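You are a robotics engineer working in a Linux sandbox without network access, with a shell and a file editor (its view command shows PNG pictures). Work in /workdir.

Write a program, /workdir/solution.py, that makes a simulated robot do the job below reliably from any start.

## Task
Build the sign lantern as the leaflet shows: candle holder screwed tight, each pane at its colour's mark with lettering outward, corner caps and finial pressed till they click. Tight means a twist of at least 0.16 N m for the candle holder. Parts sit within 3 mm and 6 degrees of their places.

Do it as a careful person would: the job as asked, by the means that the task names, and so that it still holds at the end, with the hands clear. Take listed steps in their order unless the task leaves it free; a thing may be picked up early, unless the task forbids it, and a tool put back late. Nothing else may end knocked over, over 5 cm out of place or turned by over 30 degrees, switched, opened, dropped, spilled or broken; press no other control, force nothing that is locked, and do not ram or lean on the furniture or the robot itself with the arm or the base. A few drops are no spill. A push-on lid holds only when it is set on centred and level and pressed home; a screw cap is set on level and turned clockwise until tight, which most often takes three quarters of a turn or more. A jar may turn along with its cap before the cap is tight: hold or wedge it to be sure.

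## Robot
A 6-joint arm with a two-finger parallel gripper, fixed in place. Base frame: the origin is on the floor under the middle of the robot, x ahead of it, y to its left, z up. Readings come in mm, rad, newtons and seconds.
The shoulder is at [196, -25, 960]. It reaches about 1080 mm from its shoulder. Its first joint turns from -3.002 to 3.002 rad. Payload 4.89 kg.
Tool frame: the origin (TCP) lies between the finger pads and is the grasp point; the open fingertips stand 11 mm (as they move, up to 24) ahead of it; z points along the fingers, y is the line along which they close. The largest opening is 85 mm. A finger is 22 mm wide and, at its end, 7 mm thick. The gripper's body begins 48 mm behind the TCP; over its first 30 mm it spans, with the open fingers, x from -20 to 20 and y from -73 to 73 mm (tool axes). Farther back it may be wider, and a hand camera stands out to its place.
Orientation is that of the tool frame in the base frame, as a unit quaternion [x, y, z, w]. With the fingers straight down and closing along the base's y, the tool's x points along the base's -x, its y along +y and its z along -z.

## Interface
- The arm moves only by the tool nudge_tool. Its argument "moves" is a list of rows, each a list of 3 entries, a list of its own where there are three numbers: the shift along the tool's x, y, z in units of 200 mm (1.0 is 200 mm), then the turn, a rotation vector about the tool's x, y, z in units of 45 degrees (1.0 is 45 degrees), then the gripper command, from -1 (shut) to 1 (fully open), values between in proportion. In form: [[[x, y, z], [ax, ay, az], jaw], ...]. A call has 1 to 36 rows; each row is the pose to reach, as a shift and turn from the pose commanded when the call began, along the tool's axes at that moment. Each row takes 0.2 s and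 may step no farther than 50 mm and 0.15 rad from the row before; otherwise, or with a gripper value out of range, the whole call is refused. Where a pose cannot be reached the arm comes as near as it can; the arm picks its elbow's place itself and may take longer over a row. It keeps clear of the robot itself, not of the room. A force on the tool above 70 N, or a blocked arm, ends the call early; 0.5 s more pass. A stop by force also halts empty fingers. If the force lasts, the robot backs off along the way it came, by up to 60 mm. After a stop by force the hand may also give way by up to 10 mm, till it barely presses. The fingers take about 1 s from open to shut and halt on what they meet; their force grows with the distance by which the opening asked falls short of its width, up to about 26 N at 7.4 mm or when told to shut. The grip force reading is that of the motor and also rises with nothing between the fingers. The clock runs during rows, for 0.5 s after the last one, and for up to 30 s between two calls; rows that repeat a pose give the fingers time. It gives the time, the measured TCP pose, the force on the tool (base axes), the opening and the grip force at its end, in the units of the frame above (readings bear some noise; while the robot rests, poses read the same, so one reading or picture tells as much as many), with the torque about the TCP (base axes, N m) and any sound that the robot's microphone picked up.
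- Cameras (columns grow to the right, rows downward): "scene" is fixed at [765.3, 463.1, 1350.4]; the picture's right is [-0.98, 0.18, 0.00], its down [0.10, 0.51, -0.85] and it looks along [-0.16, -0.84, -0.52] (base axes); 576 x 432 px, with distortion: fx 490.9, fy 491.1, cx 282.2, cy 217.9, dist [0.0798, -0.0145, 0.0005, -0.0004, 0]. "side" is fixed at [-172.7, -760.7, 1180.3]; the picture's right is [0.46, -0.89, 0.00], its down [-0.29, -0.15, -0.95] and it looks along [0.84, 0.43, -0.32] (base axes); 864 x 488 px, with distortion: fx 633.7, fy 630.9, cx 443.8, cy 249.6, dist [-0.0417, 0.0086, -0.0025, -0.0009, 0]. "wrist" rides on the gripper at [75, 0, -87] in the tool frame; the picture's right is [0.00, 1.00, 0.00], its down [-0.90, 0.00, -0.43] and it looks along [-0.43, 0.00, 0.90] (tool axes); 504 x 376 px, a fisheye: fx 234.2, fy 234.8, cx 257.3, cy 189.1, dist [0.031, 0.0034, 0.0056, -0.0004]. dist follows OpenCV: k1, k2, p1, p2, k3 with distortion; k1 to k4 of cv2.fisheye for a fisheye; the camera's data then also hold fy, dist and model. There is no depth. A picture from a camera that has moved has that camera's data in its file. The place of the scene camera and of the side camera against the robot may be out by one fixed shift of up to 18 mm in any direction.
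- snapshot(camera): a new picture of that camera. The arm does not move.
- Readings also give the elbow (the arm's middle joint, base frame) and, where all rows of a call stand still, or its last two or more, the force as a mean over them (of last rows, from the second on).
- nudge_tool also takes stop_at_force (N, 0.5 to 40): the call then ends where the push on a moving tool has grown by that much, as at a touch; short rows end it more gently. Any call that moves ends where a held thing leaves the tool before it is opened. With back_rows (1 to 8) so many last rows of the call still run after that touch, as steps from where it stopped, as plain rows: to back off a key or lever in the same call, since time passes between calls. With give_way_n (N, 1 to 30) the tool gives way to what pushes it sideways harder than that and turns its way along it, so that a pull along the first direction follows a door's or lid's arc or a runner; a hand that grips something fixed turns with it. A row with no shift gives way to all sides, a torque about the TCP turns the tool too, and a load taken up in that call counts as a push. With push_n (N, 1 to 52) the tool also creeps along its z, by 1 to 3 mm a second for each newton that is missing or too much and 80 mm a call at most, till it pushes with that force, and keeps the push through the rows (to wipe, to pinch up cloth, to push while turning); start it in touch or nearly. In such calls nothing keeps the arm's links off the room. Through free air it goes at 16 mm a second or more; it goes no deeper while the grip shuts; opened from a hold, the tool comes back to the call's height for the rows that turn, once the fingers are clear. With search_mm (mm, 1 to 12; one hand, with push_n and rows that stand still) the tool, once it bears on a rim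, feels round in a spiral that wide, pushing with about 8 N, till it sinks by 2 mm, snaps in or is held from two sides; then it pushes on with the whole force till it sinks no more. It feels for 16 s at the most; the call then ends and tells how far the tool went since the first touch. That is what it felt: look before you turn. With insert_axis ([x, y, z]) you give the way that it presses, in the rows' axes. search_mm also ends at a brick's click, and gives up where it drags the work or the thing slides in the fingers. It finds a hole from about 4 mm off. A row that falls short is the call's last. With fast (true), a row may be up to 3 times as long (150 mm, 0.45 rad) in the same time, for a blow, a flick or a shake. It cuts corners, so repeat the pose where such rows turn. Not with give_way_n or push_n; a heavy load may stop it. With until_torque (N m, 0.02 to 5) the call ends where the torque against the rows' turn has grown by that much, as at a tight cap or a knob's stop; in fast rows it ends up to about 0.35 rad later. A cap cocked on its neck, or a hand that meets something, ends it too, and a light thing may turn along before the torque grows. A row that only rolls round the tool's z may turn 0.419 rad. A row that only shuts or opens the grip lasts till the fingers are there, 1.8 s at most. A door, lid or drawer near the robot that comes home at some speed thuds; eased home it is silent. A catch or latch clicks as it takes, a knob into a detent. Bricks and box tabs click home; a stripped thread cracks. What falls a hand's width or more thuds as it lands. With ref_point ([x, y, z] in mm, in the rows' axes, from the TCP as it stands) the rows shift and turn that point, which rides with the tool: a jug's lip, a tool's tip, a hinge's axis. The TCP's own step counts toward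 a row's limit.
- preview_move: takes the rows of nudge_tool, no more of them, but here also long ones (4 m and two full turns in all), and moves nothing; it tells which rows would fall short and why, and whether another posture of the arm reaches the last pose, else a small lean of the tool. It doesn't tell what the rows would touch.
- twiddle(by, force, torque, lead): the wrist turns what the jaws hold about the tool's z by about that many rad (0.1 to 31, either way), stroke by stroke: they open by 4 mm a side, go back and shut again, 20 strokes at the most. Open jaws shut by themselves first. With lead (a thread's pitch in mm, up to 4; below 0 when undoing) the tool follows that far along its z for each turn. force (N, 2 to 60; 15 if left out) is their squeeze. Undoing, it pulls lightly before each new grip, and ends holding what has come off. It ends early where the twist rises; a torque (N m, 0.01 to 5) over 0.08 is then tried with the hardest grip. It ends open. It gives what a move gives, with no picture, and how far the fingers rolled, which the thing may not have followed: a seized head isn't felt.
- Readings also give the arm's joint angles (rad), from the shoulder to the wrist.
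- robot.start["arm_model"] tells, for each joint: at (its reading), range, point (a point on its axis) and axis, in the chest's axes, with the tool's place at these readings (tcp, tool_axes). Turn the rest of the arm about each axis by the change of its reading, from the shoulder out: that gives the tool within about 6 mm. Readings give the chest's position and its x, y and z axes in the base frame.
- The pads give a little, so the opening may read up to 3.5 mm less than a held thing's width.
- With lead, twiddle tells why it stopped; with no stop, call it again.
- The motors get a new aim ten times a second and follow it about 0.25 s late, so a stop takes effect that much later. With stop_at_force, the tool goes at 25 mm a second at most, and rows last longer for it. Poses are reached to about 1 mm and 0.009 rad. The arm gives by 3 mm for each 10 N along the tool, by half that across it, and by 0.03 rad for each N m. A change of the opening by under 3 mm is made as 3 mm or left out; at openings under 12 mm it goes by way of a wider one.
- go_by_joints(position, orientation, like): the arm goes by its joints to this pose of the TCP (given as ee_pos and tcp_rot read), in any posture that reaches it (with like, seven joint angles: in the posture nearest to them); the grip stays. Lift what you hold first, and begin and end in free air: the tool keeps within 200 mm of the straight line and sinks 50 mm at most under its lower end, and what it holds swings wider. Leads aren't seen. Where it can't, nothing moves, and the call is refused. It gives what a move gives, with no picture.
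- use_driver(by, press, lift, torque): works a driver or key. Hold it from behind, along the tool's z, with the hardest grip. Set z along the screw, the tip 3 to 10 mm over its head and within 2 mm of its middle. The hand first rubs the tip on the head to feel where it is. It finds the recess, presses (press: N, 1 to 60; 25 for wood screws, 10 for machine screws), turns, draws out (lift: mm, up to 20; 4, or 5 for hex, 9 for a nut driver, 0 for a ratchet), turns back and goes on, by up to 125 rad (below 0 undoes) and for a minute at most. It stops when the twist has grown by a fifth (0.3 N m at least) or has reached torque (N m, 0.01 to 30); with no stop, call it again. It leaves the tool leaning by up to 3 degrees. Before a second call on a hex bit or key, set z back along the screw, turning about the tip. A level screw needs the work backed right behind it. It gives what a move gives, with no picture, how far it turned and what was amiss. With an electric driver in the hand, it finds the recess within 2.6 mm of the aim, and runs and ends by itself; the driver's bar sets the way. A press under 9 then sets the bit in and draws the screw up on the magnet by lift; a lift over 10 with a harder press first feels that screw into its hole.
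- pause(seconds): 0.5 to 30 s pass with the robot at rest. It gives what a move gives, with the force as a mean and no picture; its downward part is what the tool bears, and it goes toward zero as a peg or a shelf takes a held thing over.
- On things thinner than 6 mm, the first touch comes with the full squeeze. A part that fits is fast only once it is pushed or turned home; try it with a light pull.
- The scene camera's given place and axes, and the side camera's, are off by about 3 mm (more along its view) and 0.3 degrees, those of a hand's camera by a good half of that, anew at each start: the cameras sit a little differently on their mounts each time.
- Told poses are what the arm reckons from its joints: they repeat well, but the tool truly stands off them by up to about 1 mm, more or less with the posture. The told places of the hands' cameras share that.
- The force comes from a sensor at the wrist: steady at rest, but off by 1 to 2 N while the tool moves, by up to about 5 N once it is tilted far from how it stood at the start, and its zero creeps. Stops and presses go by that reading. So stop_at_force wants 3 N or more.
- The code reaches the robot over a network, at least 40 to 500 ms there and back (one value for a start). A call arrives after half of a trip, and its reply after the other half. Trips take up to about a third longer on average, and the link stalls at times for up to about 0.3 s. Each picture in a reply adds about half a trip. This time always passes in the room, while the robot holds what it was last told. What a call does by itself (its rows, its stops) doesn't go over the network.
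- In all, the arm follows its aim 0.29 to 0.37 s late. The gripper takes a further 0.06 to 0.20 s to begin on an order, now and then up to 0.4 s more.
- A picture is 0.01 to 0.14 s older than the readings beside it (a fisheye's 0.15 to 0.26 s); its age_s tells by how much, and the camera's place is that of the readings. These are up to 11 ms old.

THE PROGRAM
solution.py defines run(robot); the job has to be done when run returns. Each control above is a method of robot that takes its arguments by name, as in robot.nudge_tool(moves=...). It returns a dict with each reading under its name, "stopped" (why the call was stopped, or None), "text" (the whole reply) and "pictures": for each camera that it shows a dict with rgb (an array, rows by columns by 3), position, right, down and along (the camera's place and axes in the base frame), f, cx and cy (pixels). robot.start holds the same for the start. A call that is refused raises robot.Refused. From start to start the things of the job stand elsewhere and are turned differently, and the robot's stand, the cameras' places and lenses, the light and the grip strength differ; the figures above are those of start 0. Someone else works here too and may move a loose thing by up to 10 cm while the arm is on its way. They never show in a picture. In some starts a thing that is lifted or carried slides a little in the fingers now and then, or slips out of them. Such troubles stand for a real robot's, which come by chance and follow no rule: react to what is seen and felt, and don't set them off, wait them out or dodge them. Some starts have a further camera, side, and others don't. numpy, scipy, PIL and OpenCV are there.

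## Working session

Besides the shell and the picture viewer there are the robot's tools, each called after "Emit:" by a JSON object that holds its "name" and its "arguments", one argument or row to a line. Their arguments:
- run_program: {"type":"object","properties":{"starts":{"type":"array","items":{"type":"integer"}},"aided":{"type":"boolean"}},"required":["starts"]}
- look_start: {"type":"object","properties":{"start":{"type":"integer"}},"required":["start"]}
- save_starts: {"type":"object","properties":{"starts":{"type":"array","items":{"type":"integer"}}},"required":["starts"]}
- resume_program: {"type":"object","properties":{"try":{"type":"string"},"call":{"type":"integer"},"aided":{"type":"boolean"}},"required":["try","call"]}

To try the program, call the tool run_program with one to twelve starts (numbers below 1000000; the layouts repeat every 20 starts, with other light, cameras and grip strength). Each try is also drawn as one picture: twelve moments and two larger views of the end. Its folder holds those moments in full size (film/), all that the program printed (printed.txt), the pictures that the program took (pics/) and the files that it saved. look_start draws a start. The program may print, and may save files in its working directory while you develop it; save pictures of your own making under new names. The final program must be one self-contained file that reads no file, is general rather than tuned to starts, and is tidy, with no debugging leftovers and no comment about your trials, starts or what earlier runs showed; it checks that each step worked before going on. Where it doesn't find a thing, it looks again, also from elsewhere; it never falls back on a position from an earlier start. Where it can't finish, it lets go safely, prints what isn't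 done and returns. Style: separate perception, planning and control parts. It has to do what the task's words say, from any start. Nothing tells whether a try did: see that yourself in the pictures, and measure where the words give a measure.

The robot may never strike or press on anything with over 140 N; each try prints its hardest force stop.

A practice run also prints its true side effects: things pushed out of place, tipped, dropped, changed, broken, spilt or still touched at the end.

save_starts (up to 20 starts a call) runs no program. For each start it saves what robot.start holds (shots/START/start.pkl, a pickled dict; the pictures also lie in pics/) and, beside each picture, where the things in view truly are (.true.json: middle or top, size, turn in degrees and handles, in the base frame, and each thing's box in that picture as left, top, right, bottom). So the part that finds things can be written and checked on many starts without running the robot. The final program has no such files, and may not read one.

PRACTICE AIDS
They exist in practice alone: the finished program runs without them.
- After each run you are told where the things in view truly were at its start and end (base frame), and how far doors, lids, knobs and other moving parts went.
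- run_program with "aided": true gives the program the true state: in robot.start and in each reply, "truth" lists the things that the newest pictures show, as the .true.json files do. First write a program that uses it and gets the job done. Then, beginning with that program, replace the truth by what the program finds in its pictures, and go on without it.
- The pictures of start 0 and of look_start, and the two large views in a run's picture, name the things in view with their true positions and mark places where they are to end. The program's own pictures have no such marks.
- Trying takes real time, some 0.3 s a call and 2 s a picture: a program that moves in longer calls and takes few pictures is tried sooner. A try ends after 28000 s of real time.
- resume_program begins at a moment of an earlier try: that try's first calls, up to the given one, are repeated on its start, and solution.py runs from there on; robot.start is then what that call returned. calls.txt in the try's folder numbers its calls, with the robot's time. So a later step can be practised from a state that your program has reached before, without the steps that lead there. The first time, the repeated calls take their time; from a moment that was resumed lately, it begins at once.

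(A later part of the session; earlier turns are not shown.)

```bash
cd /workdir && ls -la . dev dev/src runs && cat dev/src/10_geometry.py dev/src/20_parts.py
```

```text
.:
total 72
drwxr-xr-x  8 agent agent  4096 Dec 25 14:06 .
drwxr-xr-x 22 root  root   4096 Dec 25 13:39 ..
drwxr-xr-x  3 agent agent  4096 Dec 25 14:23 dev
drwxr-xr-x  2 agent agent  4096 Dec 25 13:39 pics
drwxr-xr-x 14 agent agent  4096 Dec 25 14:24 runs
drwxr-xr-x 22 agent agent  4096 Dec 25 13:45 shots
-rw-r--r--  1 agent agent 33472 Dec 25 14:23 solution.py
drwxr-xr-x  3 agent agent  4096 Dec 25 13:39 start0
drwxr-xr-x  2 agent agent  4096 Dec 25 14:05 tmp

dev:
total 76
drwxr-xr-x 3 agent agent 4096 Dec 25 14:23 .
drwxr-xr-x 8 agent agent 4096 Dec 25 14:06 ..
-rw-r--r-- 1 agent agent 2744 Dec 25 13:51 cam.py
-rw-r--r-- 1 agent agent 1445 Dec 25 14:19 dv.py
-rw-r--r-- 1 agent agent 1252 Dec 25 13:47 exp1.py
-rw-r--r-- 1 agent agent 2360 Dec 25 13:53 exp2.py
-rw-r--r-- 1 agent agent 1273 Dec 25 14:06 exp3.py
-rw-r--r-- 1 agent agent 1017 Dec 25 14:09 exp4.py
-rw-r--r-- 1 agent agent 2435 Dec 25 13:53 explib.py
-rw-r--r-- 1 agent agent  981 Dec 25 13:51 m1.py
-rw-r--r-- 1 agent agent  542 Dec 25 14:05 m2.py
-rw-r--r-- 1 agent agent 3126 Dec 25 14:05 m3.py
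-rw-r--r-- 1 agent agent 1148 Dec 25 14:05 m4.py
-rw-r--r-- 1 agent agent 1221 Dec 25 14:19 m5.py
-rw-r--r-- 1 agent agent 2534 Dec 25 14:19 m6.py
-rw-r--r-- 1 agent agent  911 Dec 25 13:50 mont.py
drwxr-xr-x 2 agent agent 4096 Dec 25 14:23 src
-rw-r--r-- 1 agent agent 1609 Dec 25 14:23 survey.py
-rw-r--r-- 1 agent agent 1083 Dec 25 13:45 tab.py

dev/src:
total 48
drwxr-xr-x 2 agent agent  4096 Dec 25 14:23 .
drwxr-xr-x 3 agent agent  4096 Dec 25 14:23 ..
-rw-r--r-- 1 agent agent  6203 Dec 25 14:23 10_geometry.py
-rw-r--r-- 1 agent agent  4885 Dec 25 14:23 20_parts.py
-rw-r--r-- 1 agent agent 16066 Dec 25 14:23 30_perception.py
-rw-r--r-- 1 agent agent  4709 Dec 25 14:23 40_control.py

runs:
total 56
drwxr-xr-x 14 agent agent 4096 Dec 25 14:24 .
drwxr-xr-x  8 agent agent 4096 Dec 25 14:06 ..
drwxr-xr-x  3 agent agent 4096 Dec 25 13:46 002_start1
drwxr-xr-x  4 agent agent 4096 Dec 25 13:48 003_start0
drwxr-xr-x  4 agent agent 4096 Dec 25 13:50 004_start0
drwxr-xr-x  4 agent agent 4096 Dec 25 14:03 005_start0
drwxr-xr-x  4 agent agent 4096 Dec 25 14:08 006_start0
drwxr-xr-x  4 agent agent 4096 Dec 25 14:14 007_start0
drwxr-xr-x  4 agent agent 4096 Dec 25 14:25 008_start112
drwxr-xr-x  4 agent agent 4096 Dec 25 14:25 008_start133
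drwxr-xr-x  4 agent agent 4096 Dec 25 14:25 008_start21
drwxr-xr-x  4 agent agent 4096 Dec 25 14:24 008_start42
drwxr-xr-x  4 agent agent 4096 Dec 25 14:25 008_start63
drwxr-xr-x  4 agent agent 4096 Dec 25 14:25 008_start90
import functools
import itertools

import cv2
import numpy as np
from scipy.spatial import ConvexHull
from scipy.spatial.transform import Rotation

# ======================================================================================
# Geometry (lengths in mm, angles in degrees unless a name says otherwise)
# ======================================================================================

X, Y, Z = np.eye(3)


def turn(axis, degrees):
    return Rotation.from_rotvec(np.radians(degrees) * np.asarray(axis, float)).as_matrix()


def rotation_vector(matrix):
    return np.degrees(Rotation.from_matrix(matrix).as_rotvec())


def unit(v):
    return v / (np.linalg.norm(v, axis=-1, keepdims=True) + 1e-12)


def wrap(angle, period=360.0):
    return (angle + period / 2) % period - period / 2


def heading(v):
    return float(np.degrees(np.arctan2(v[1], v[0])))


class Pose:
    """A rigid placement: position p and rotation matrix R."""

    def __init__(self, p=(0, 0, 0), R=None):
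        self.p = np.array(p, float)
        self.R = np.eye(3) if R is None else np.array(R, float)

    @staticmethod
    def upright(p, yaw=0.0):
        return Pose(p, turn(Z, yaw))

    def __matmul__(self, other):
        if isinstance(other, Pose):
            return Pose(self.R @ other.p + self.p, self.R @ other.R)
        return np.asarray(other, float) @ self.R.T + self.p

    def inverse(self):
        return Pose(-self.R.T @ self.p, self.R.T)

    def shifted(self, shift):
        return Pose(self.p + shift, self.R)

    def raised(self, height):
        return self.shifted(Z * height)

    def at_height(self, z):
        return Pose([self.p[0], self.p[1], z], self.R)

    def stepped(self, step):
        """This pose after a shift and a turn (six numbers) along its own axes."""
        return self @ Pose(step[:3], turn(step[3:], 1.0))

    def towards(self, other, share):
        swing = rotation_vector(self.R.T @ other.R)
        return Pose(self.p + share * (other.p - self.p), self.R @ turn(swing, share))

    @property
    def yaw(self):
        return heading(self.R[:, 0])

    @property
    def tilt(self):
        return float(np.degrees(np.arccos(np.clip(self.R[2, 2], -1, 1))))


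class Convex:
    """A convex piece of a part: it hides what lies behind it and shows its outline."""

    def __init__(self, vertices, creases=True, shown=True):
        hull = ConvexHull(vertices)
        self.centre = hull.points[hull.vertices].mean(0)
        self.radius = np.linalg.norm(hull.points - self.centre, axis=1).max()
        self.planes = np.unique(hull.equations.round(6), axis=0)
        self.creases, self.shown = creases, shown
        normals, ends, faces = hull.equations[:, :3], [], []
        for i, (corners, others) in enumerate(zip(hull.simplices, hull.neighbors)):
            for k, j in enumerate(others):
                if i < j and normals[i] @ normals[j] < 0.99999:
                    ends.append(hull.points[np.delete(corners, k)])
                    faces.append(normals[[i, j]])
        self.ends, self.faces = np.array(ends), np.array(faces)

    def edges_seen_from(self, eye):
        facing = np.einsum("nkc,nc->nk", self.faces, unit(eye - self.ends.mean(1)))
        outline = (facing[:, 0] > 0) != (facing[:, 1] > 0)
        sharp = (self.faces[:, 0] * self.faces[:, 1]).sum(1) < 0.8
        crease = sharp & (facing.min(1) > 0.15) & self.creases
        return self.ends[(outline | crease) & self.shown]

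    def hides(self, eye, points, margin=-0.15):
        """Which points lie in or behind this piece, grown by margin, as seen from eye."""
        start = self.planes[:, :3] @ eye + self.planes[:, 3] - margin
        slope = (points - eye) @ self.planes[:, :3].T
        slope[np.abs(slope) < 1e-9] = 1e-9
        reach = -start / slope
        enter = np.where(slope < 0, reach, 0.0).max(1)
        leave = np.where(slope > 0, reach, 1.0).min(1)
        return enter < leave


def box(x, y, z, **style):
    return Convex(list(itertools.product(x, y, z)), **style)


def circle(radius, z, centre=(0, 0), corners=40):
    a = np.linspace(0, 2 * np.pi, corners, endpoint=False)
    return np.stack([centre[0] + radius * np.cos(a), centre[1] + radius * np.sin(a), np.full(corners, z)], 1)


def rectangle(half_x, half_y, z, centre=(0, 0)):
    return np.array([[centre[0] + sx * half_x, centre[1] + sy * half_y, z]
                     for sx, sy in ((1, 1), (-1, 1), (-1, -1), (1, -1))], float)


def turned(profile, centre=(0, 0), **style):
    """A convex piece of revolution from (radius, height) pairs."""
    corners = 40 if max(r for r, _ in profile) > 6 else 20
    return Convex(np.vstack([circle(r, z, centre, corners) for r, z in profile]), **style)


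def fourfold(points):
    return [points @ turn(Z, 90 * k).T for k in range(4)]


class Shape:
    """A part's look: convex pieces, and closed lines that are drawn on top faces."""

    def __init__(self, pieces, lines=(), spacing=2.0):
        self.pieces, self.spacing = pieces, spacing
        self.lines = [np.stack([loop, np.roll(loop, -1, 0)], 1) for loop in lines]

    def edges(self, eye):
        """Points on the edges that show from eye (in the part's frame), and their directions."""
        ends = np.concatenate([piece.edges_seen_from(eye) for piece in self.pieces] + self.lines)
        span = ends[:, 1] - ends[:, 0]
        length = np.linalg.norm(span, axis=1)
        counts = np.maximum(1, np.round(length / self.spacing)).astype(int)
        which = np.repeat(np.arange(len(ends)), counts)
        share = (np.concatenate([np.arange(n) for n in counts]) + 0.5) / counts[which]
        points = ends[which, 0] + span[which] * share[:, None]
        shows = ~self.hides(eye, points)
        return points[shows], unit(span[which])[shows]

    def hides(self, eye, points, margin=-0.15):
        hidden = np.zeros(len(points), bool)
        rays = unit(points - eye)
        for piece in self.pieces:
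            near = np.linalg.norm(np.cross(rays, piece.centre - eye), axis=1) < piece.radius + abs(margin)
            near &= ~hidden
            if near.any():
                hidden[near] = piece.hides(eye, points[near], margin)
        return hidden


# ======================================================================================
# The kit and the hand. A part's origin is the middle of the face on which it rests.
# ======================================================================================

BASE_HEIGHT, TRAY_FLOOR = 28.0, 4.0
CORNER, MARK = 55.0, 66.6
POST_LENGTH, TENON, PIN = 110.0, 15.0, 20.0
PANE_HEIGHT, FRAME_THICKNESS = 108.0, 10.0


def dome(radius, centre, start=0):
    return [(radius * np.cos(a), centre + radius * np.sin(a)) for a in np.radians(np.arange(start, 90, 17))]


BASE = Shape([box((-75, 75), (-75, 75), (-20, 0), shown=False)],
             fourfold(rectangle(5.43, 5.43, 0.0, (CORNER, CORNER)))
             + fourfold(rectangle(6.73, 32.24, 0.5, (MARK, 0))), spacing=3.0)
HOLDER = Shape([turned([(15, 0), (15, 11.5)], shown=False), turned([(22.4, 11.3), (22.4, 22.7)])],
               [circle(8.4, 25.7), circle(10.5, 25.7)], spacing=3.0)
CANDLE = Shape([turned([(7.9, 0), (7.9, 49), (7.2, 50)], creases=False)], [circle(7.2, 50)])
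CHIMNEY = Shape([turned([(19, 0), (19, 72)])], [circle(16.6, 72)], spacing=3.0)
POST = Shape([box((-9, 9), (-9, 9), (0, POST_LENGTH)),
              turned([(3.75, 110), (3.75, 128), (2.2, 130)], creases=False),
              box((-5, 5), (-5, 5), (-TENON, 0), shown=False)], spacing=3.0)
PANE = Shape([box((-50, 50), (-1.5, 1.5), (0, PANE_HEIGHT))], spacing=3.0)
FRAME = Shape([box((-70, 70), (-70, 70), (0, 10), creases=False)],
              [rectangle(38, 38, 10)] + fourfold(circle(4.75, 10, (CORNER, CORNER), 16)), spacing=4.0)
CAP = Shape([turned([(8.3, 0), (8.3, 10.5)] + dome(8, 11, 17), creases=False)])
ROOF = Shape([Convex(np.vstack([rectangle(43, 43, 8.5), rectangle(43, 43, 11), rectangle(12, 12, 39)]),
                     creases=False),
              turned([(10.1, 39), (10.1, 53)]), turned([(3.7, 53), (3.7, 61.5), (2.3, 63)], creases=False)],
             spacing=3.0)
FINIAL = Shape([turned([(9.9, 0), (9.9, 10)], creases=False), turned(dome(12.5, 17.7, -34), creases=False)])

# Hue (middle, half width), least saturation, and range of brightness.
COLOURS = {
    "brass": (52, 20, 0.35, (35, 256)), "red": (357, 13, 0.42, (45, 256)), "jade": (155, 12, 0.30, (40, 256)),
    "wood": (17, 13, 0.20, (18, 200)), "teal": (180, 13, 0.22, (35, 256)), "green": (140, 18, 0.42, (45, 256)),
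    "yellow": (55, 11, 0.55, (70, 256)), "orange": (23, 10, 0.55, (110, 256)), "blue": (215, 14, 0.45, (50, 256)),
}
PANE_COLOURS = ("yellow", "blue", "orange", "green")


class Kind:
    """A kind of loose part, and what tells it from afar.

    Each sign is a colour, a height, and the rings (radii) that do and that do not have that colour.
    """

    def __init__(self, name, shape, signs, rest=0.0, symmetry=None, colour=None):
        self.name, self.shape, self.signs = name, shape, signs
        self.rest = rest              # height of its origin over the tray's floor
        self.symmetry = symmetry      # turn after which it looks the same; None for round parts
        self.colour = colour or signs[0][0]


KINDS = {kind.name: kind for kind in [
    Kind("candle holder", HOLDER, [("brass", 20, (0, 20), (28, 34))]),
    Kind("candle", CANDLE, [("red", h, (0, 6), (13, 19)) for h in (10, 28, 46)]),
    Kind("chimney", CHIMNEY, [("glass", 72, (16.5, 19), (21.5, 25)), ("glass", 72, (16.5, 19), (10, 14))]),
    Kind("post", POST, [("wood", h, (0, 7), (17, 23)) for h in (20, 60, 100)] + [("brass", 122, (0, 3), (8, 12))],
         rest=16.0, symmetry=90),
    Kind("top frame", FRAME, [("wood", 10, (55, 67), (0, 30)), ("wood", 10, (55, 67), (102, 110))],
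         rest=8.0, symmetry=90),
    Kind("corner cap", CAP, [("brass", 11, (0, 6), (14, 20))]),
    Kind("roof", ROOF, [("red", 14, (26, 38), (64, 72))], symmetry=90),
    Kind("finial", FINIAL, [("jade", 18, (0, 10), (18, 24))]),
    *[Kind(f"{colour} pane", PANE, [(colour, h, (0, 3), None) for h in (35, 70, 100)], symmetry=180)
      for colour in PANE_COLOURS],
]}

CAMERA_IN_TOOL = Pose([75, 0, -87], np.array([[0, 1, 0], [-0.90226, 0, -0.43119], [-0.43119, 0, 0.90226]]).T)


def fingertip_lead(opening):
    """How far the fingertips stand ahead of the TCP."""
    return float(np.interp(opening, [0, 15, 30, 45, 60, 85], [23.7, 24.3, 23.7, 21.6, 18.7, 11.0]))


def hand_shape(opening):
    """The fingers and the gripper's body, in the tool frame."""
    tip, gap = fingertip_lead(opening), opening / 2
    pieces = [box((-38, 38), (-45, 45), (-90, -58))]
    for s in (-1, 1):
        pad = [(x, s * y, z) for x in (-11, 11) for y, z in
               ((gap, tip), (gap + 7.5, tip), (gap + 14, tip - 22), (gap + 14, tip - 40), (gap, tip - 40))]
        link = [(x, s * y, z) for x in (-19, 19) for y, z in
                ((gap + 1, tip - 38), (gap + 32, tip - 34), (75, -75), (8, -75))]
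        pieces += [Convex(pad), Convex(link)]
    return Shape(pieces)
```

```bash
cd /workdir && cat dev/src/30_perception.py
```

```text
# ======================================================================================
# Perception
# ======================================================================================


class Lens:
    """Maps between camera coordinates and pixels."""

    def __init__(self, picture):
        self.focal = np.array([picture["f"], picture.get("fy", picture["f"])])
        self.centre = np.array([picture["cx"], picture["cy"]])
        self.dist = np.array(picture.get("dist", np.zeros(5)), float)
        self.fisheye = picture.get("model") == "fisheye"

    def _bend(self, angle):
        if self.fisheye:
            return angle * np.polyval([*self.dist[3::-1], 1.0], angle ** 2)
        slope = np.tan(np.minimum(angle, 0.9))
        return slope * np.polyval([self.dist[1], self.dist[0], 1.0], slope ** 2)

    def pixels(self, points):
        off = np.hypot(points[..., 0], points[..., 1]) + 1e-9
        scale = self._bend(np.arctan2(off, points[..., 2])) / off
        return points[..., :2] * scale[..., None] * self.focal + self.centre

    def rays(self, pixels):
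        flat = (np.asarray(pixels, float) - self.centre) / self.focal
        angles = np.linspace(0, 1.5 if self.fisheye else 0.89, 600)
        angle = np.interp(np.linalg.norm(flat, axis=-1), self._bend(angles), angles)[..., None]
        return np.concatenate([unit(flat) * np.sin(angle), np.cos(angle)], -1)


def told_camera_pose(picture):
    u, _, v = np.linalg.svd(np.array([picture["right"], picture["down"], picture["along"]], float).T)
    return Pose(picture["position"], u @ v)


def sample(image, pixels):
    flat = pixels.reshape(-1, 2).astype(np.float32)
    width = 4096
    padded = np.pad(flat, ((0, -len(flat) % width), (0, 0))).reshape(-1, width, 2)
    values = cv2.remap(image, padded, None, cv2.INTER_LINEAR, borderMode=cv2.BORDER_REPLICATE)
    return values.reshape(-1, *image.shape[2:])[:len(flat)].reshape(pixels.shape[:-1] + image.shape[2:])


def colour_map(image, name):
    """For each pixel, how well it has the named colour, from 0 to 1."""
    if name == "glass":
        pale = np.log(image.min(2) + 20)
        return np.clip(3 * (pale - cv2.medianBlur(pale, 5)) + 2 * (pale - cv2.blur(pale, (11, 11))), 0, 1)
    middle, width, least, (dark, bright) = COLOURS[name]
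    hue, saturation, value = cv2.split(cv2.cvtColor(image, cv2.COLOR_RGB2HSV))
    margins = [(width - np.abs(wrap(hue - middle))) / 5, (saturation - least) / 0.12,
               (value - dark) / 20, (bright + 10 - value) / 20]
    return np.clip(0.5 + np.min(margins, 0), 0, 1).astype(np.float32)


class View:
    """A picture of the hand camera, with the tool's pose and the camera's place on the tool."""

    def __init__(self, picture, tool, mount, opening):
        self.image = picture["rgb"].astype(np.float32)
        self.lens = Lens(picture)
        self.tool, self.mount = tool, mount
        self.hand = hand_shape(opening)
        self._colours = {}

    @property
    def camera(self):
        return self.tool @ self.mount

    def project(self, points):
        return self.lens.pixels(self.camera.inverse() @ points)

    def rays(self, pixels):
        return self.lens.rays(pixels) @ self.camera.R.T

    def colour(self, name):
        if name not in self._colours:
            self._colours[name] = colour_map(self.image, name)
        return self._colours[name]

    def open_area(self):
        """1 for pixels that show the room, 0 for the hand and the picture's dark corners."""
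        height, width = self.image.shape[:2]
        pixels = np.stack(np.meshgrid(np.arange(2, width, 4), np.arange(2, height, 4)), -1).astype(float)
        far = self.camera.p + 400 * self.rays(pixels.reshape(-1, 2))
        return cv2.resize(self.shows(far).reshape(pixels.shape[:2]).astype(np.float32), (width, height))

    def in_picture(self, pixels, border=5):
        height, width = self.image.shape[:2]
        inside = ((pixels > border) & (pixels < np.array([width, height]) - 1 - border)).all(-1)
        return inside & (np.linalg.norm(pixels - self.lens.centre, axis=-1) < 1.12 * self.lens.focal[0])

    def shows(self, points, others=()):
        """Which points are in the picture, hidden by neither the hand nor the other (shape, pose) pairs."""
        shows = self.in_picture(self.project(points))
        for shape, pose in [(self.hand, self.tool), *others]:
            back = pose.inverse()
            shows &= ~shape.hides(back @ self.camera.p, back @ points, margin=1.0 if shape is self.hand else 0.3)
        return shows


class EdgeTrace:
    """The edges of a shape in one view, and where the picture has edges near them."""

    STEP, LEAST = 0.25, 9.0

    def __init__(self, view, shape, pose, others=()):
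        points, tangents = shape.edges(pose.inverse() @ view.camera.p)
        shows = view.shows(pose @ points, others)
        self.view, self.points, self.tangents = view, points[shows], tangents[shows]
        self.pixels = view.project(pose @ self.points)
        self.along = unit(view.project(pose @ (self.points + 0.1 * self.tangents)) - self.pixels)
        self.across = self.along[:, ::-1] * [-1, 1]

    def contrast(self, reach):
        """Offsets across the edges, and the step in colour at each of them for each point."""
        offsets = np.arange(-reach - 1, reach + 1.01, self.STEP)
        line = self.pixels[:, None] + self.across[:, None] * offsets[:, None]
        colours = sum(sample(self.view.image, line + self.along[:, None] * s) for s in (-0.8, 0, 0.8)) / 3
        step = np.linalg.norm(colours[:, 8:] - colours[:, :-8], axis=2)
        light = np.linalg.norm(colours[:, 8:] + colours[:, :-8], axis=2) / 2
        return offsets[4:-4], step * np.sqrt(200 / (light + 60))

    def match(self, reach):
        """Finds for each point the nearest clear edge within reach pixels."""
        offsets, step = self.contrast(reach + 1)
        peak = np.zeros(step.shape, bool)
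        peak[:, 1:-1] = (step[:, 1:-1] >= step[:, :-2]) & (step[:, 1:-1] > step[:, 2:])
        peak &= (step > self.LEAST) & (np.abs(offsets) <= reach)
        merit = peak * np.sqrt(step) * np.exp(-0.5 * (offsets / (0.6 * reach)) ** 2)
        best = merit.argmax(1)
        height = step[np.arange(len(step)), best]
        weights = np.clip(step - 0.7 * height[:, None], 0, None) * (np.abs(offsets - offsets[best, None]) <= 1.0)
        shift = (weights * offsets).sum(1) / (weights.sum(1) + 1e-9)
        self.targets = self.pixels + self.across * shift[:, None]
        self.weights = peak.any(1) * np.minimum(1.0, height / 35.0)

    def misses(self, pose):
        return ((self.view.project(pose @ self.points) - self.targets) * self.across).sum(1)


def robust_solve(misses, weights, spreads, start, softness):
    """Gauss-Newton steps on misses(x) in pixels; spreads tell how far x may lie from zero."""
    x, free = np.array(start, float), np.flatnonzero(spreads)
    stiffness = np.diag(1.0 / np.asarray(spreads, float)[free] ** 2)
    now = misses(x)
    slopes = np.stack([(misses(x + 0.02 * np.eye(len(x))[i]) - now) / 0.02 for i in free], 1)
    for _ in range(5):
        trust = weights / (1 + (now / softness) ** 2) / 0.6 ** 2
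        normal = slopes.T @ (slopes * trust[:, None]) + stiffness
        x[free] -= np.linalg.solve(normal, slopes.T @ (trust * now) + stiffness @ x[free])
        now = misses(x)
    return x, now


class Fit:
    """A pose found from pictures; support is the share of the expected edges that were seen."""

    def __init__(self, pose, support, count):
        self.pose, self.support, self.count = pose, support, count


ON_TABLE = (20, 20, 0, 0, 0, 20)
ROUND_ON_TABLE = (20, 20, 0, 0, 0, 0)


def fit_shape(shape, guess, views, spreads, others=(), reaches=(3.0, 2.0, 1.5, 1.2), start=np.zeros(6)):
    """Moves a shape until its edges lie on those of the pictures."""
    step = np.array(start, float)
    for reach in reaches:
        traces = [EdgeTrace(view, shape, guess.stepped(step), others) for view in views]
        traces = [trace for trace in traces if len(trace.points)]
        if not traces:
            return Fit(guess, 0.0, 0)
        for trace in traces:
            trace.match(reach)
        weights = np.concatenate([trace.weights for trace in traces])

        def misses(x):
            pose = guess.stepped(x)
            return np.concatenate([trace.misses(pose) for trace in traces])

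        step, left = robust_solve(misses, weights, spreads, step, softness=0.3 * reach)
    return Fit(guess.stepped(step), float(np.mean(np.minimum(1, 2 * weights) * (np.abs(left) < 0.8))), len(left))


def calibrate(base, views):
    """Finds the camera's place on the tool, and the base's pose, from views of the base."""
    x = np.zeros(12)
    spreads = (3, 3, 3, 0.4, 0.4, 0.4, 20, 20, 20, 0, 0, 20)

    def apply(values):
        for view in views:
            view.mount = CAMERA_IN_TOOL.stepped(values[:6])
        return base.stepped(values[6:])

    for reach in (7.0, 4.0, 2.0, 1.5):
        pose = apply(x)
        traces = [EdgeTrace(view, BASE, pose) for view in views]
        for trace in traces:
            trace.match(reach)
        weights = np.concatenate([trace.weights for trace in traces])

        def misses(values):
            moved = apply(values)
            return np.concatenate([trace.misses(moved) for trace in traces])

        x, left = robust_solve(misses, weights, spreads, x, softness=0.3 * reach)
    pose = apply(x)
    return views[0].mount, Fit(pose, float(np.mean((weights > 0) & (np.abs(left) < 0.8))), len(left))


def align(shape, guess, views, span, yaws=(0.0,), others=()):
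    """Tries level shifts of up to span mm, and turns, for the pose with the most contrast on its edges."""
    steps = np.arange(-span, span + 0.1, max(0.75, span / 8))
    twists = (0.0,) if len(yaws) == 1 else (-2.0, 0.0, 2.0)
    trials = np.array(list(itertools.product(steps, steps, twists)))
    moves = np.eye(6)[[0, 1, 5]] * 0.1
    best, reach = (-1.0, guess), 30
    for yaw in yaws:
        pose = Pose(guess.p, turn(Z, yaw) @ guess.R)
        total, count = np.zeros(len(trials)), 0
        for view in views:
            trace = EdgeTrace(view, shape, pose, others)
            if not len(trace.points):
                continue
            trace.targets = trace.pixels
            slopes = np.stack([trace.misses(pose.stepped(move)) / 0.1 for move in moves])
            _, step = trace.contrast(reach)
            columns = np.clip(np.round((trials @ slopes + reach) / trace.STEP).astype(int), 0, step.shape[1] - 1)
            total += np.sqrt(np.minimum(step, 70))[np.arange(len(step)), columns].sum(1)
            count += len(step)
        if count and total.max() / count > best[0]:
            dx, dy, twist = trials[total.argmax()]
            best = (total.max() / count, pose.stepped([dx, dy, 0, 0, 0, twist]))
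    return best[1]


class TopMap:
    """Level slices through the room around a place, coloured from several views."""

    def __init__(self, views, centre, half_size, cell=1.5):
        self.views, self.cell = views, cell
        steps = np.arange(-half_size, half_size + cell, cell)
        self.places = np.stack(np.meshgrid(centre[0] + steps, centre[1] + steps), -1)

    def slice(self, colour, z):
        points = np.concatenate([self.places, np.full(self.places.shape[:2] + (1,), z)], -1)
        total, weight = 0.0, 0.02
        for view in self.views:
            pixels = view.project(points)
            seen = sample(view.open_area, pixels) * (300 / np.linalg.norm(points - view.camera.p, axis=-1)) ** 2
            total, weight = total + seen * sample(view.colour(colour), pixels), weight + seen
        return (total / weight).astype(np.float32)

    def ring_mean(self, plane, radii):
        n = int(np.ceil(radii[1] / self.cell))
        r = self.cell * np.hypot(*np.mgrid[-n:n + 1, -n:n + 1])
        kernel = ((r >= radii[0]) & (r <= radii[1])).astype(np.float32)
        return cv2.filter2D(plane, -1, kernel / kernel.sum())

    def likeness(self, kind, z):
        scores = []
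        for colour, height, inside, outside in kind.signs:
            plane = self.slice(colour, z + height)
            scores.append(self.ring_mean(plane, inside) - (self.ring_mean(plane, outside) if outside else 0))
        return np.mean(scores, 0) if len(scores) == 1 else (np.mean(scores, 0) + np.min(scores, 0)) / 2

    def peaks(self, score, count, apart, least):
        score, found = score.copy(), []
        while len(found) < count and score.max() > least:
            at = np.unravel_index(score.argmax(), score.shape)
            found.append((self.places[at], float(score[at])))
            score[np.linalg.norm(self.places - self.places[at], axis=-1) < apart] = -1
        return found

    def ridge(self, score):
        """The middle and the direction of the strongest long streak."""
        n = int(48 / self.cell)
        best = (-1.0, None, None)
        for yaw in range(0, 180, 3):
            kernel = np.zeros((2 * n + 1, 2 * n + 1), np.float32)
            end = np.round(n * turn(Z, yaw)[:2, 0]).astype(int)
            cv2.line(kernel, tuple(map(int, n - end)), tuple(map(int, n + end)), 1.0)
            streak = cv2.filter2D(score, -1, kernel / kernel.sum())
            at = np.unravel_index(streak.argmax(), streak.shape)
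            if streak[at] > best[0]:
                best = (float(streak[at]), self.places[at], yaw)
        return best


def find_base(view):
    """Finds the base by its marks in a view from above; None if it does not show."""
    def blobs(colour):
        mask = (view.colour(colour) * view.open_area > 0.5).astype(np.uint8)
        _, _, stats, centres = cv2.connectedComponentsWithStats(mask)
        areas = stats[1:, cv2.CC_STAT_AREA]
        rays = view.rays(centres[1:][(areas > 25) & (areas < 6000)])
        return [ray / -ray[2] for ray in rays if ray[2] < -0.5]

    guesses = []
    for trio in itertools.product(*(blobs(colour) for colour in ("blue", "green", "yellow"))):
        for k in range(3):
            a, b, c = trio[k:] + trio[:k]
            middle, span = (a + b) / 2, np.linalg.norm(a - b)
            depth = 2 * MARK / max(span, 1e-6)
            arm = (c - middle) * depth
            error = abs(np.linalg.norm(arm) - MARK) + abs(arm @ unit(a - b))
            if error < 12 and 100 < depth < 700:
                guesses.append((error, Pose.upright(view.camera.p + depth * middle, heading(a - b))))
    fits = [fit_shape(BASE, pose, [view], (20, 20, 20, 0, 0, 20), reaches=(4, 3, 2, 1.5))
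            for _, pose in sorted(guesses, key=lambda guess: guess[0])[:6]]
    fits = [fit for fit in fits if fit.support > 0.6 and fit.count > 120]
    return max(fits, key=lambda fit: fit.support).pose if fits else None


def read_marks(base, views):
    """For each pane colour, the side of the base (0 to 3, in quarter turns from its x) that bears its mark."""
    likeness = np.zeros((4, 4))
    for side, points in enumerate(fourfold(np.array([[MARK, y, 0.5] for y in range(-26, 27, 4)]))):
        for view in views:
            pixels = view.project(base @ points)[view.shows(base @ points)]
            if len(pixels):
                likeness[side] += [sample(view.colour(colour), pixels).sum() for colour in PANE_COLOURS]
    sides = max(itertools.permutations(range(4)), key=lambda order: likeness[list(order), range(4)].sum())
    return dict(zip(PANE_COLOURS, sides))


def find_trays(views, centre, table_z):
    """The middles of the large teal areas on the table."""
    top = TopMap(views, centre, 650, cell=5.0)
    mask = cv2.morphologyEx((top.slice("teal", table_z) > 0.5).astype(np.uint8), cv2.MORPH_CLOSE, np.ones((3, 3)))
    count, labels, stats, _ = cv2.connectedComponentsWithStats(mask)
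    areas = [(stats[i, cv2.CC_STAT_AREA] * top.cell ** 2, i) for i in range(1, count)]
    return [np.array([*cv2.minAreaRect(top.places[labels == i].astype(np.float32))[0], table_z])
            for area, i in sorted(areas, reverse=True)[:3] if area > 15000]
```

```bash
cd /workdir && cat dev/src/40_control.py dev/survey.py dev/dv.py dev/m5.py dev/mont.py
```

```text
# ======================================================================================
# Control
# ======================================================================================


class Trouble(Exception):
    """A step did not work out as it should."""


class Slipped(Trouble):
    """The held part has left the fingers."""


def tool_rotation(facing, lean=0.0):
    """Fingers down, the camera's side towards the heading facing; lean swings the tips away from that side."""
    return turn(Z, facing) @ turn(X, 180) @ turn(Y, -lean)


def facing_of(tool):
    return heading(tool.R[:, 1]) + 90.0


class Arm:
    """Moves the arm and the fingers, and keeps their latest readings."""

    ROW_SHIFT, ROW_TURN, CALL_ROWS = 42.0, 7.8, 36

    def __init__(self, robot):
        self.robot = robot
        self.jaw = 1.0
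        self.mount = CAMERA_IN_TOOL
        self.axis = np.array(robot.start["arm_model"]["point"][0]) + robot.start["chest position"]
        self.camera_offsets = []
        self._read(robot.start)
        self.aim = self.tool

    def _read(self, reply):
        self.tool = Pose(reply["ee_pos"], Rotation.from_quat(reply["tcp_rot"]).as_matrix())
        self.force, self.torque = np.array(reply["contact_force"]), np.array(reply["ft_torque"])
        self.opening, self.stopped, self.text = reply["grip_width"], reply["stopped"], reply["text"]

    def bearing(self, p):
        """The heading from the arm's first joint to a place."""
        return heading(np.asarray(p)[:2] - self.axis[:2])

    def wrist_roll(self, tool):
        """How far the tool is turned from the middle of the last joint's range."""
        return wrap(facing_of(tool) - self.bearing(tool.p) - 168.0)

    def send(self, poses, **options):
        """One call through the given poses. Returns whether it ran to its end."""
        back = self.aim.inverse()
        steps = [back @ pose for pose in poses]
        rows = [[(step.p / 200).tolist(), (rotation_vector(step.R) / 45).tolist(), self.jaw] for step in steps]
        self._read(self.robot.nudge_tool(moves=rows, **options))
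        if self.stopped or "push_n" in options or "give_way_n" in options:
            self.aim = self.tool
        else:
            self.aim = poses[-1]
        if self.stopped and "left the tool" in self.stopped:
            raise Slipped("it slipped out of the fingers")
        return not self.stopped

    def _leg(self, start, end, speed):
        """Rows along a straight line, easing in and out, that keep the last joint within its range."""
        swing = (wrap(self.bearing(end.p) - self.bearing(start.p))
                 + self.wrist_roll(end) - self.wrist_roll(start))
        unswung = Pose(end.p, turn(Z, -swing) @ end.R)
        angle = abs(swing) + np.linalg.norm(rotation_vector(start.R.T @ unswung.R))
        size = max(np.linalg.norm(end.p - start.p) / self.ROW_SHIFT, angle / self.ROW_TURN) / speed
        count = int(np.ceil(size)) + 3
        ramp = np.minimum(1.0, np.minimum(np.arange(1, count + 1), np.arange(count, 0, -1)) / 4)
        poses = [(share, start.towards(unswung, share)) for share in np.cumsum(ramp) / ramp.sum()]
        return [Pose(pose.p, turn(Z, swing * share) @ pose.R) for share, pose in poses]

    def move(self, *stops, speed=1.0):
        """Goes through free air by way of the given poses."""
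        poses, last = [], self.aim
        for stop in stops:
            if np.linalg.norm(stop.p - last.p) > 0.05 or not np.allclose(stop.R, last.R, atol=1e-3):
                poses += self._leg(last, stop, speed)
                last = stop
        poses.append(last)
        while poses:
            count = 1
            while (count < min(len(poses), self.CALL_ROWS)
                   and np.linalg.norm(rotation_vector(self.aim.R.T @ poses[count].R)) < 165):
                count += 1
            if not self.send(poses[:count]):
                raise Trouble(f"the arm was stopped: {self.stopped}")
            poses = poses[count:]
        if np.linalg.norm(self.tool.p - self.aim.p) > 3:
            self.aim = self.tool

    def set_opening(self, opening):
        self.jaw = float(np.clip(2 * opening / 85 - 1, -1, 1))
        self.send([self.aim] * 2)

    def look(self):
        """A picture of the hand camera; it also gives the finest reading of the tool's pose."""
        picture = self.robot.snapshot(camera="wrist")["pictures"]["wrist"]
        tool = told_camera_pose(picture) @ CAMERA_IN_TOOL.inverse()
        if len(self.camera_offsets) < 7:
            self.camera_offsets.append(tool.p - self.tool.p)
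        self.tool = tool.shifted(-np.mean(self.camera_offsets, 0))
        return View(picture, self.tool, self.mount, self.opening)


def viewpoint(target, distance, facing, lean=0.0):
    R = tool_rotation(facing, lean)
    return Pose(target - R @ (CAMERA_IN_TOOL.p + distance * (turn(Y, -8) @ Z)), R)

def run(robot):
    import pickle
    arm=Arm(robot); log={}
    def keep(name,v): log.setdefault(name,[]).append(dict(img=v.image.astype(np.uint8),lens=v.lens.__dict__,tool=(v.tool.p,v.tool.R),opening=arm.opening)); return v
    pic=robot.start['pictures']['scene']; cam=told_camera_pose(pic)
    hint=cam.p+cam.R[:,2]*(800-cam.p[2])/cam.R[2,2]; print('hint',hint)
    b=arm.bearing(hint); 
    arm.move(arm.aim.at_height(1090), Pose([*(arm.axis+600*turn(Z,b)[:,0])[:2],1090],tool_rotation(b+180)))
    over=keep('over',arm.look()); base=find_base(over); print('base',base.p,base.yaw)
    f=arm.bearing(base.p)+180
    views=[]
    for df,lean,d in [(-80,0,190),(0,-22,215),(0,25,200),(80,0,190),(0,0,170)]:
        arm.move(viewpoint(base.p,d,f+df,lean)); views.append(keep('cal',arm.look()))
    arm.mount,fit=calibrate(base,views); base=fit.pose; over.mount=arm.mount
    print(arm.mount.p,base.p,base.yaw,fit.support,read_marks(base,views))
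    arm.move(arm.aim.at_height(1000),viewpoint(base.p,430,f)); over=keep('over2',arm.look())
    trays=find_trays([over],base.p,base.p[2]-BASE_HEIGHT); print(trays)
    for k,t in enumerate(trays):
        f=arm.bearing(t)+180
        for df,lean in [(-55,22),(0,3),(55,22)]:
            arm.move(viewpoint(t,340,f+df,lean)); keep(f'tray{k}',arm.look())
    log['mount']=(arm.mount.p,arm.mount.R); log['base']=(base.p,base.R); log['trays']=trays
    pickle.dump(log,open('survey.pkl','wb'))
"""dev helpers: load the sources, make Views from pickles, draw overlays"""
import glob,pickle,os
import numpy as np
np.set_printoptions(suppress=True,precision=2,linewidth=180)
for f in sorted(glob.glob('/workdir/dev/src/*.py')): exec(compile(open(f).read(),f,'exec'))
def oldview(f,mount=CAMERA_IN_TOOL,D=np.array([1.0,.28,.1])):
    d=pickle.load(open(f,'rb')); pic=d['pictures']['wrist']
    return View(pic,(told_camera_pose(pic)@CAMERA_IN_TOOL.inverse()).shifted(-D),mount,d['grip_width'])
def overlay(view,items,size=380,label='',pad=8,others=()):
    trs=[EdgeTrace(view,s,p,others) for s,p in items]
    px=np.vstack([t.pixels for t in trs])
    if not len(px): px=np.array([[150,100],[350,300.]])
    lo,hi=px.min(0)-pad,px.max(0)+pad; c=(lo+hi)/2; s=size/max(hi-lo)
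    M=np.array([[s,0,size/2-c[0]*s],[0,s,size/2-c[1]*s]])
    im=cv2.warpAffine(view.image[...,::-1],M,(size,size),flags=cv2.INTER_CUBIC)
    im=(255*(np.clip(im,0,255)/255)**.75).astype(np.uint8)
    for p in px: cv2.circle(im,tuple(int(round(v*4)) for v in (M@[*p,1])),4,(255,0,255),-1,cv2.LINE_AA,2)
    cv2.putText(im,label,(3,14),0,.45,(0,0,0),3); cv2.putText(im,label,(3,14),0,.45,(255,255,255),1); return im
def sheet(ims,cols,out='tmp/a.png'):
    ims=list(ims)
    while len(ims)%cols: ims.append(ims[0]*0)
    cv2.imwrite(out,np.vstack([np.hstack(ims[r:r+cols]) for r in range(0,len(ims),cols)]))
def ps(p): return f'{p.p} yaw {p.yaw:.2f} tilt {p.tilt:.2f}'
import sys; sys.path.insert(0,'dev')
from dv import *
import time
R5='runs/005_start0/'; R4='runs/004_start0/'
vs=[oldview(R5+f'cal{k}.pkl') for k in range(7)]
t=time.time(); mount,fit=calibrate(Pose.upright([658,-365,757],-130),vs); print(time.time()-t,mount.p,ps(fit.pose),fit.support)
def V(n): return oldview((R4+n[1:] if n[0]=='4' else R5+n)+'.pkl',mount)
if __name__=='__main__':
  ims=[]
  for name,shape,pose,names,sp in [('holder',HOLDER,Pose.upright([569,-505,734]),['4holder','4base0','holder_pre'],ROUND_ON_TABLE),
    ('candle',CANDLE,Pose.upright([522,-458,734]),['4candle','candle_pre'],ROUND_ON_TABLE),
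    ('chim',CHIMNEY,Pose.upright([626,-562,734]),['4chim','chim_pre'],ROUND_ON_TABLE),
    ('cap',CAP,Pose.upright([747,-209,734]),['4frame','cap_pre'],ROUND_ON_TABLE),
    ('finial',FINIAL,Pose.upright([475.5,-412.5,734]),['4candle','finial_pre','cal3'],ROUND_ON_TABLE),
    ('roof',ROOF,Pose.upright([424,-514,734],-125),['4roof','4candle','roof_pre'],ON_TABLE)]:
    views=[V(n) for n in names]; t=time.time(); f=fit_shape(shape,pose,views,sp); print(name,ps(f.pose),f.support,f.count,time.time()-t)
    ims+=[overlay(v,[(shape,f.pose)],label=name+' '+n) for v,n in zip(views,names)]
  sheet(ims,5)
import sys,pickle,cv2,numpy as np
# usage: mont.py out scale cols [crop=x0,y0,x1,y1] files...
out,sc,cols=sys.argv[1],float(sys.argv[2]),int(sys.argv[3]); crop=None; ims=[]
for f in sys.argv[4:]:
    if f.startswith('crop='): crop=[int(v) for v in f[5:].split(',')]; continue
    if f.endswith('.pkl'):
        d=pickle.load(open(f,'rb')); im=list(d['pictures'].values())[0]['rgb'][...,::-1].copy()
    else: im=cv2.imread(f)
    if crop: im=im[crop[1]:crop[3],crop[0]:crop[2]]
    im=cv2.resize(im,None,fx=sc,fy=sc,interpolation=cv2.INTER_CUBIC)
    cv2.putText(im,f.split('/')[-1][:-4],(5,18),0,.6,(0,0,255),2); ims.append(im)
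H=max(i.shape[0] for i in ims);W=max(i.shape[1] for i in ims)
ims=[cv2.copyMakeBorder(i,0,H-i.shape[0],0,W-i.shape[1],cv2.BORDER_CONSTANT) for i in ims]
while len(ims)%cols: ims.append(ims[0]*0)
cv2.imwrite(out,np.vstack([np.hstack(ims[r:r+cols]) for r in range(0,len(ims),cols)]))
```

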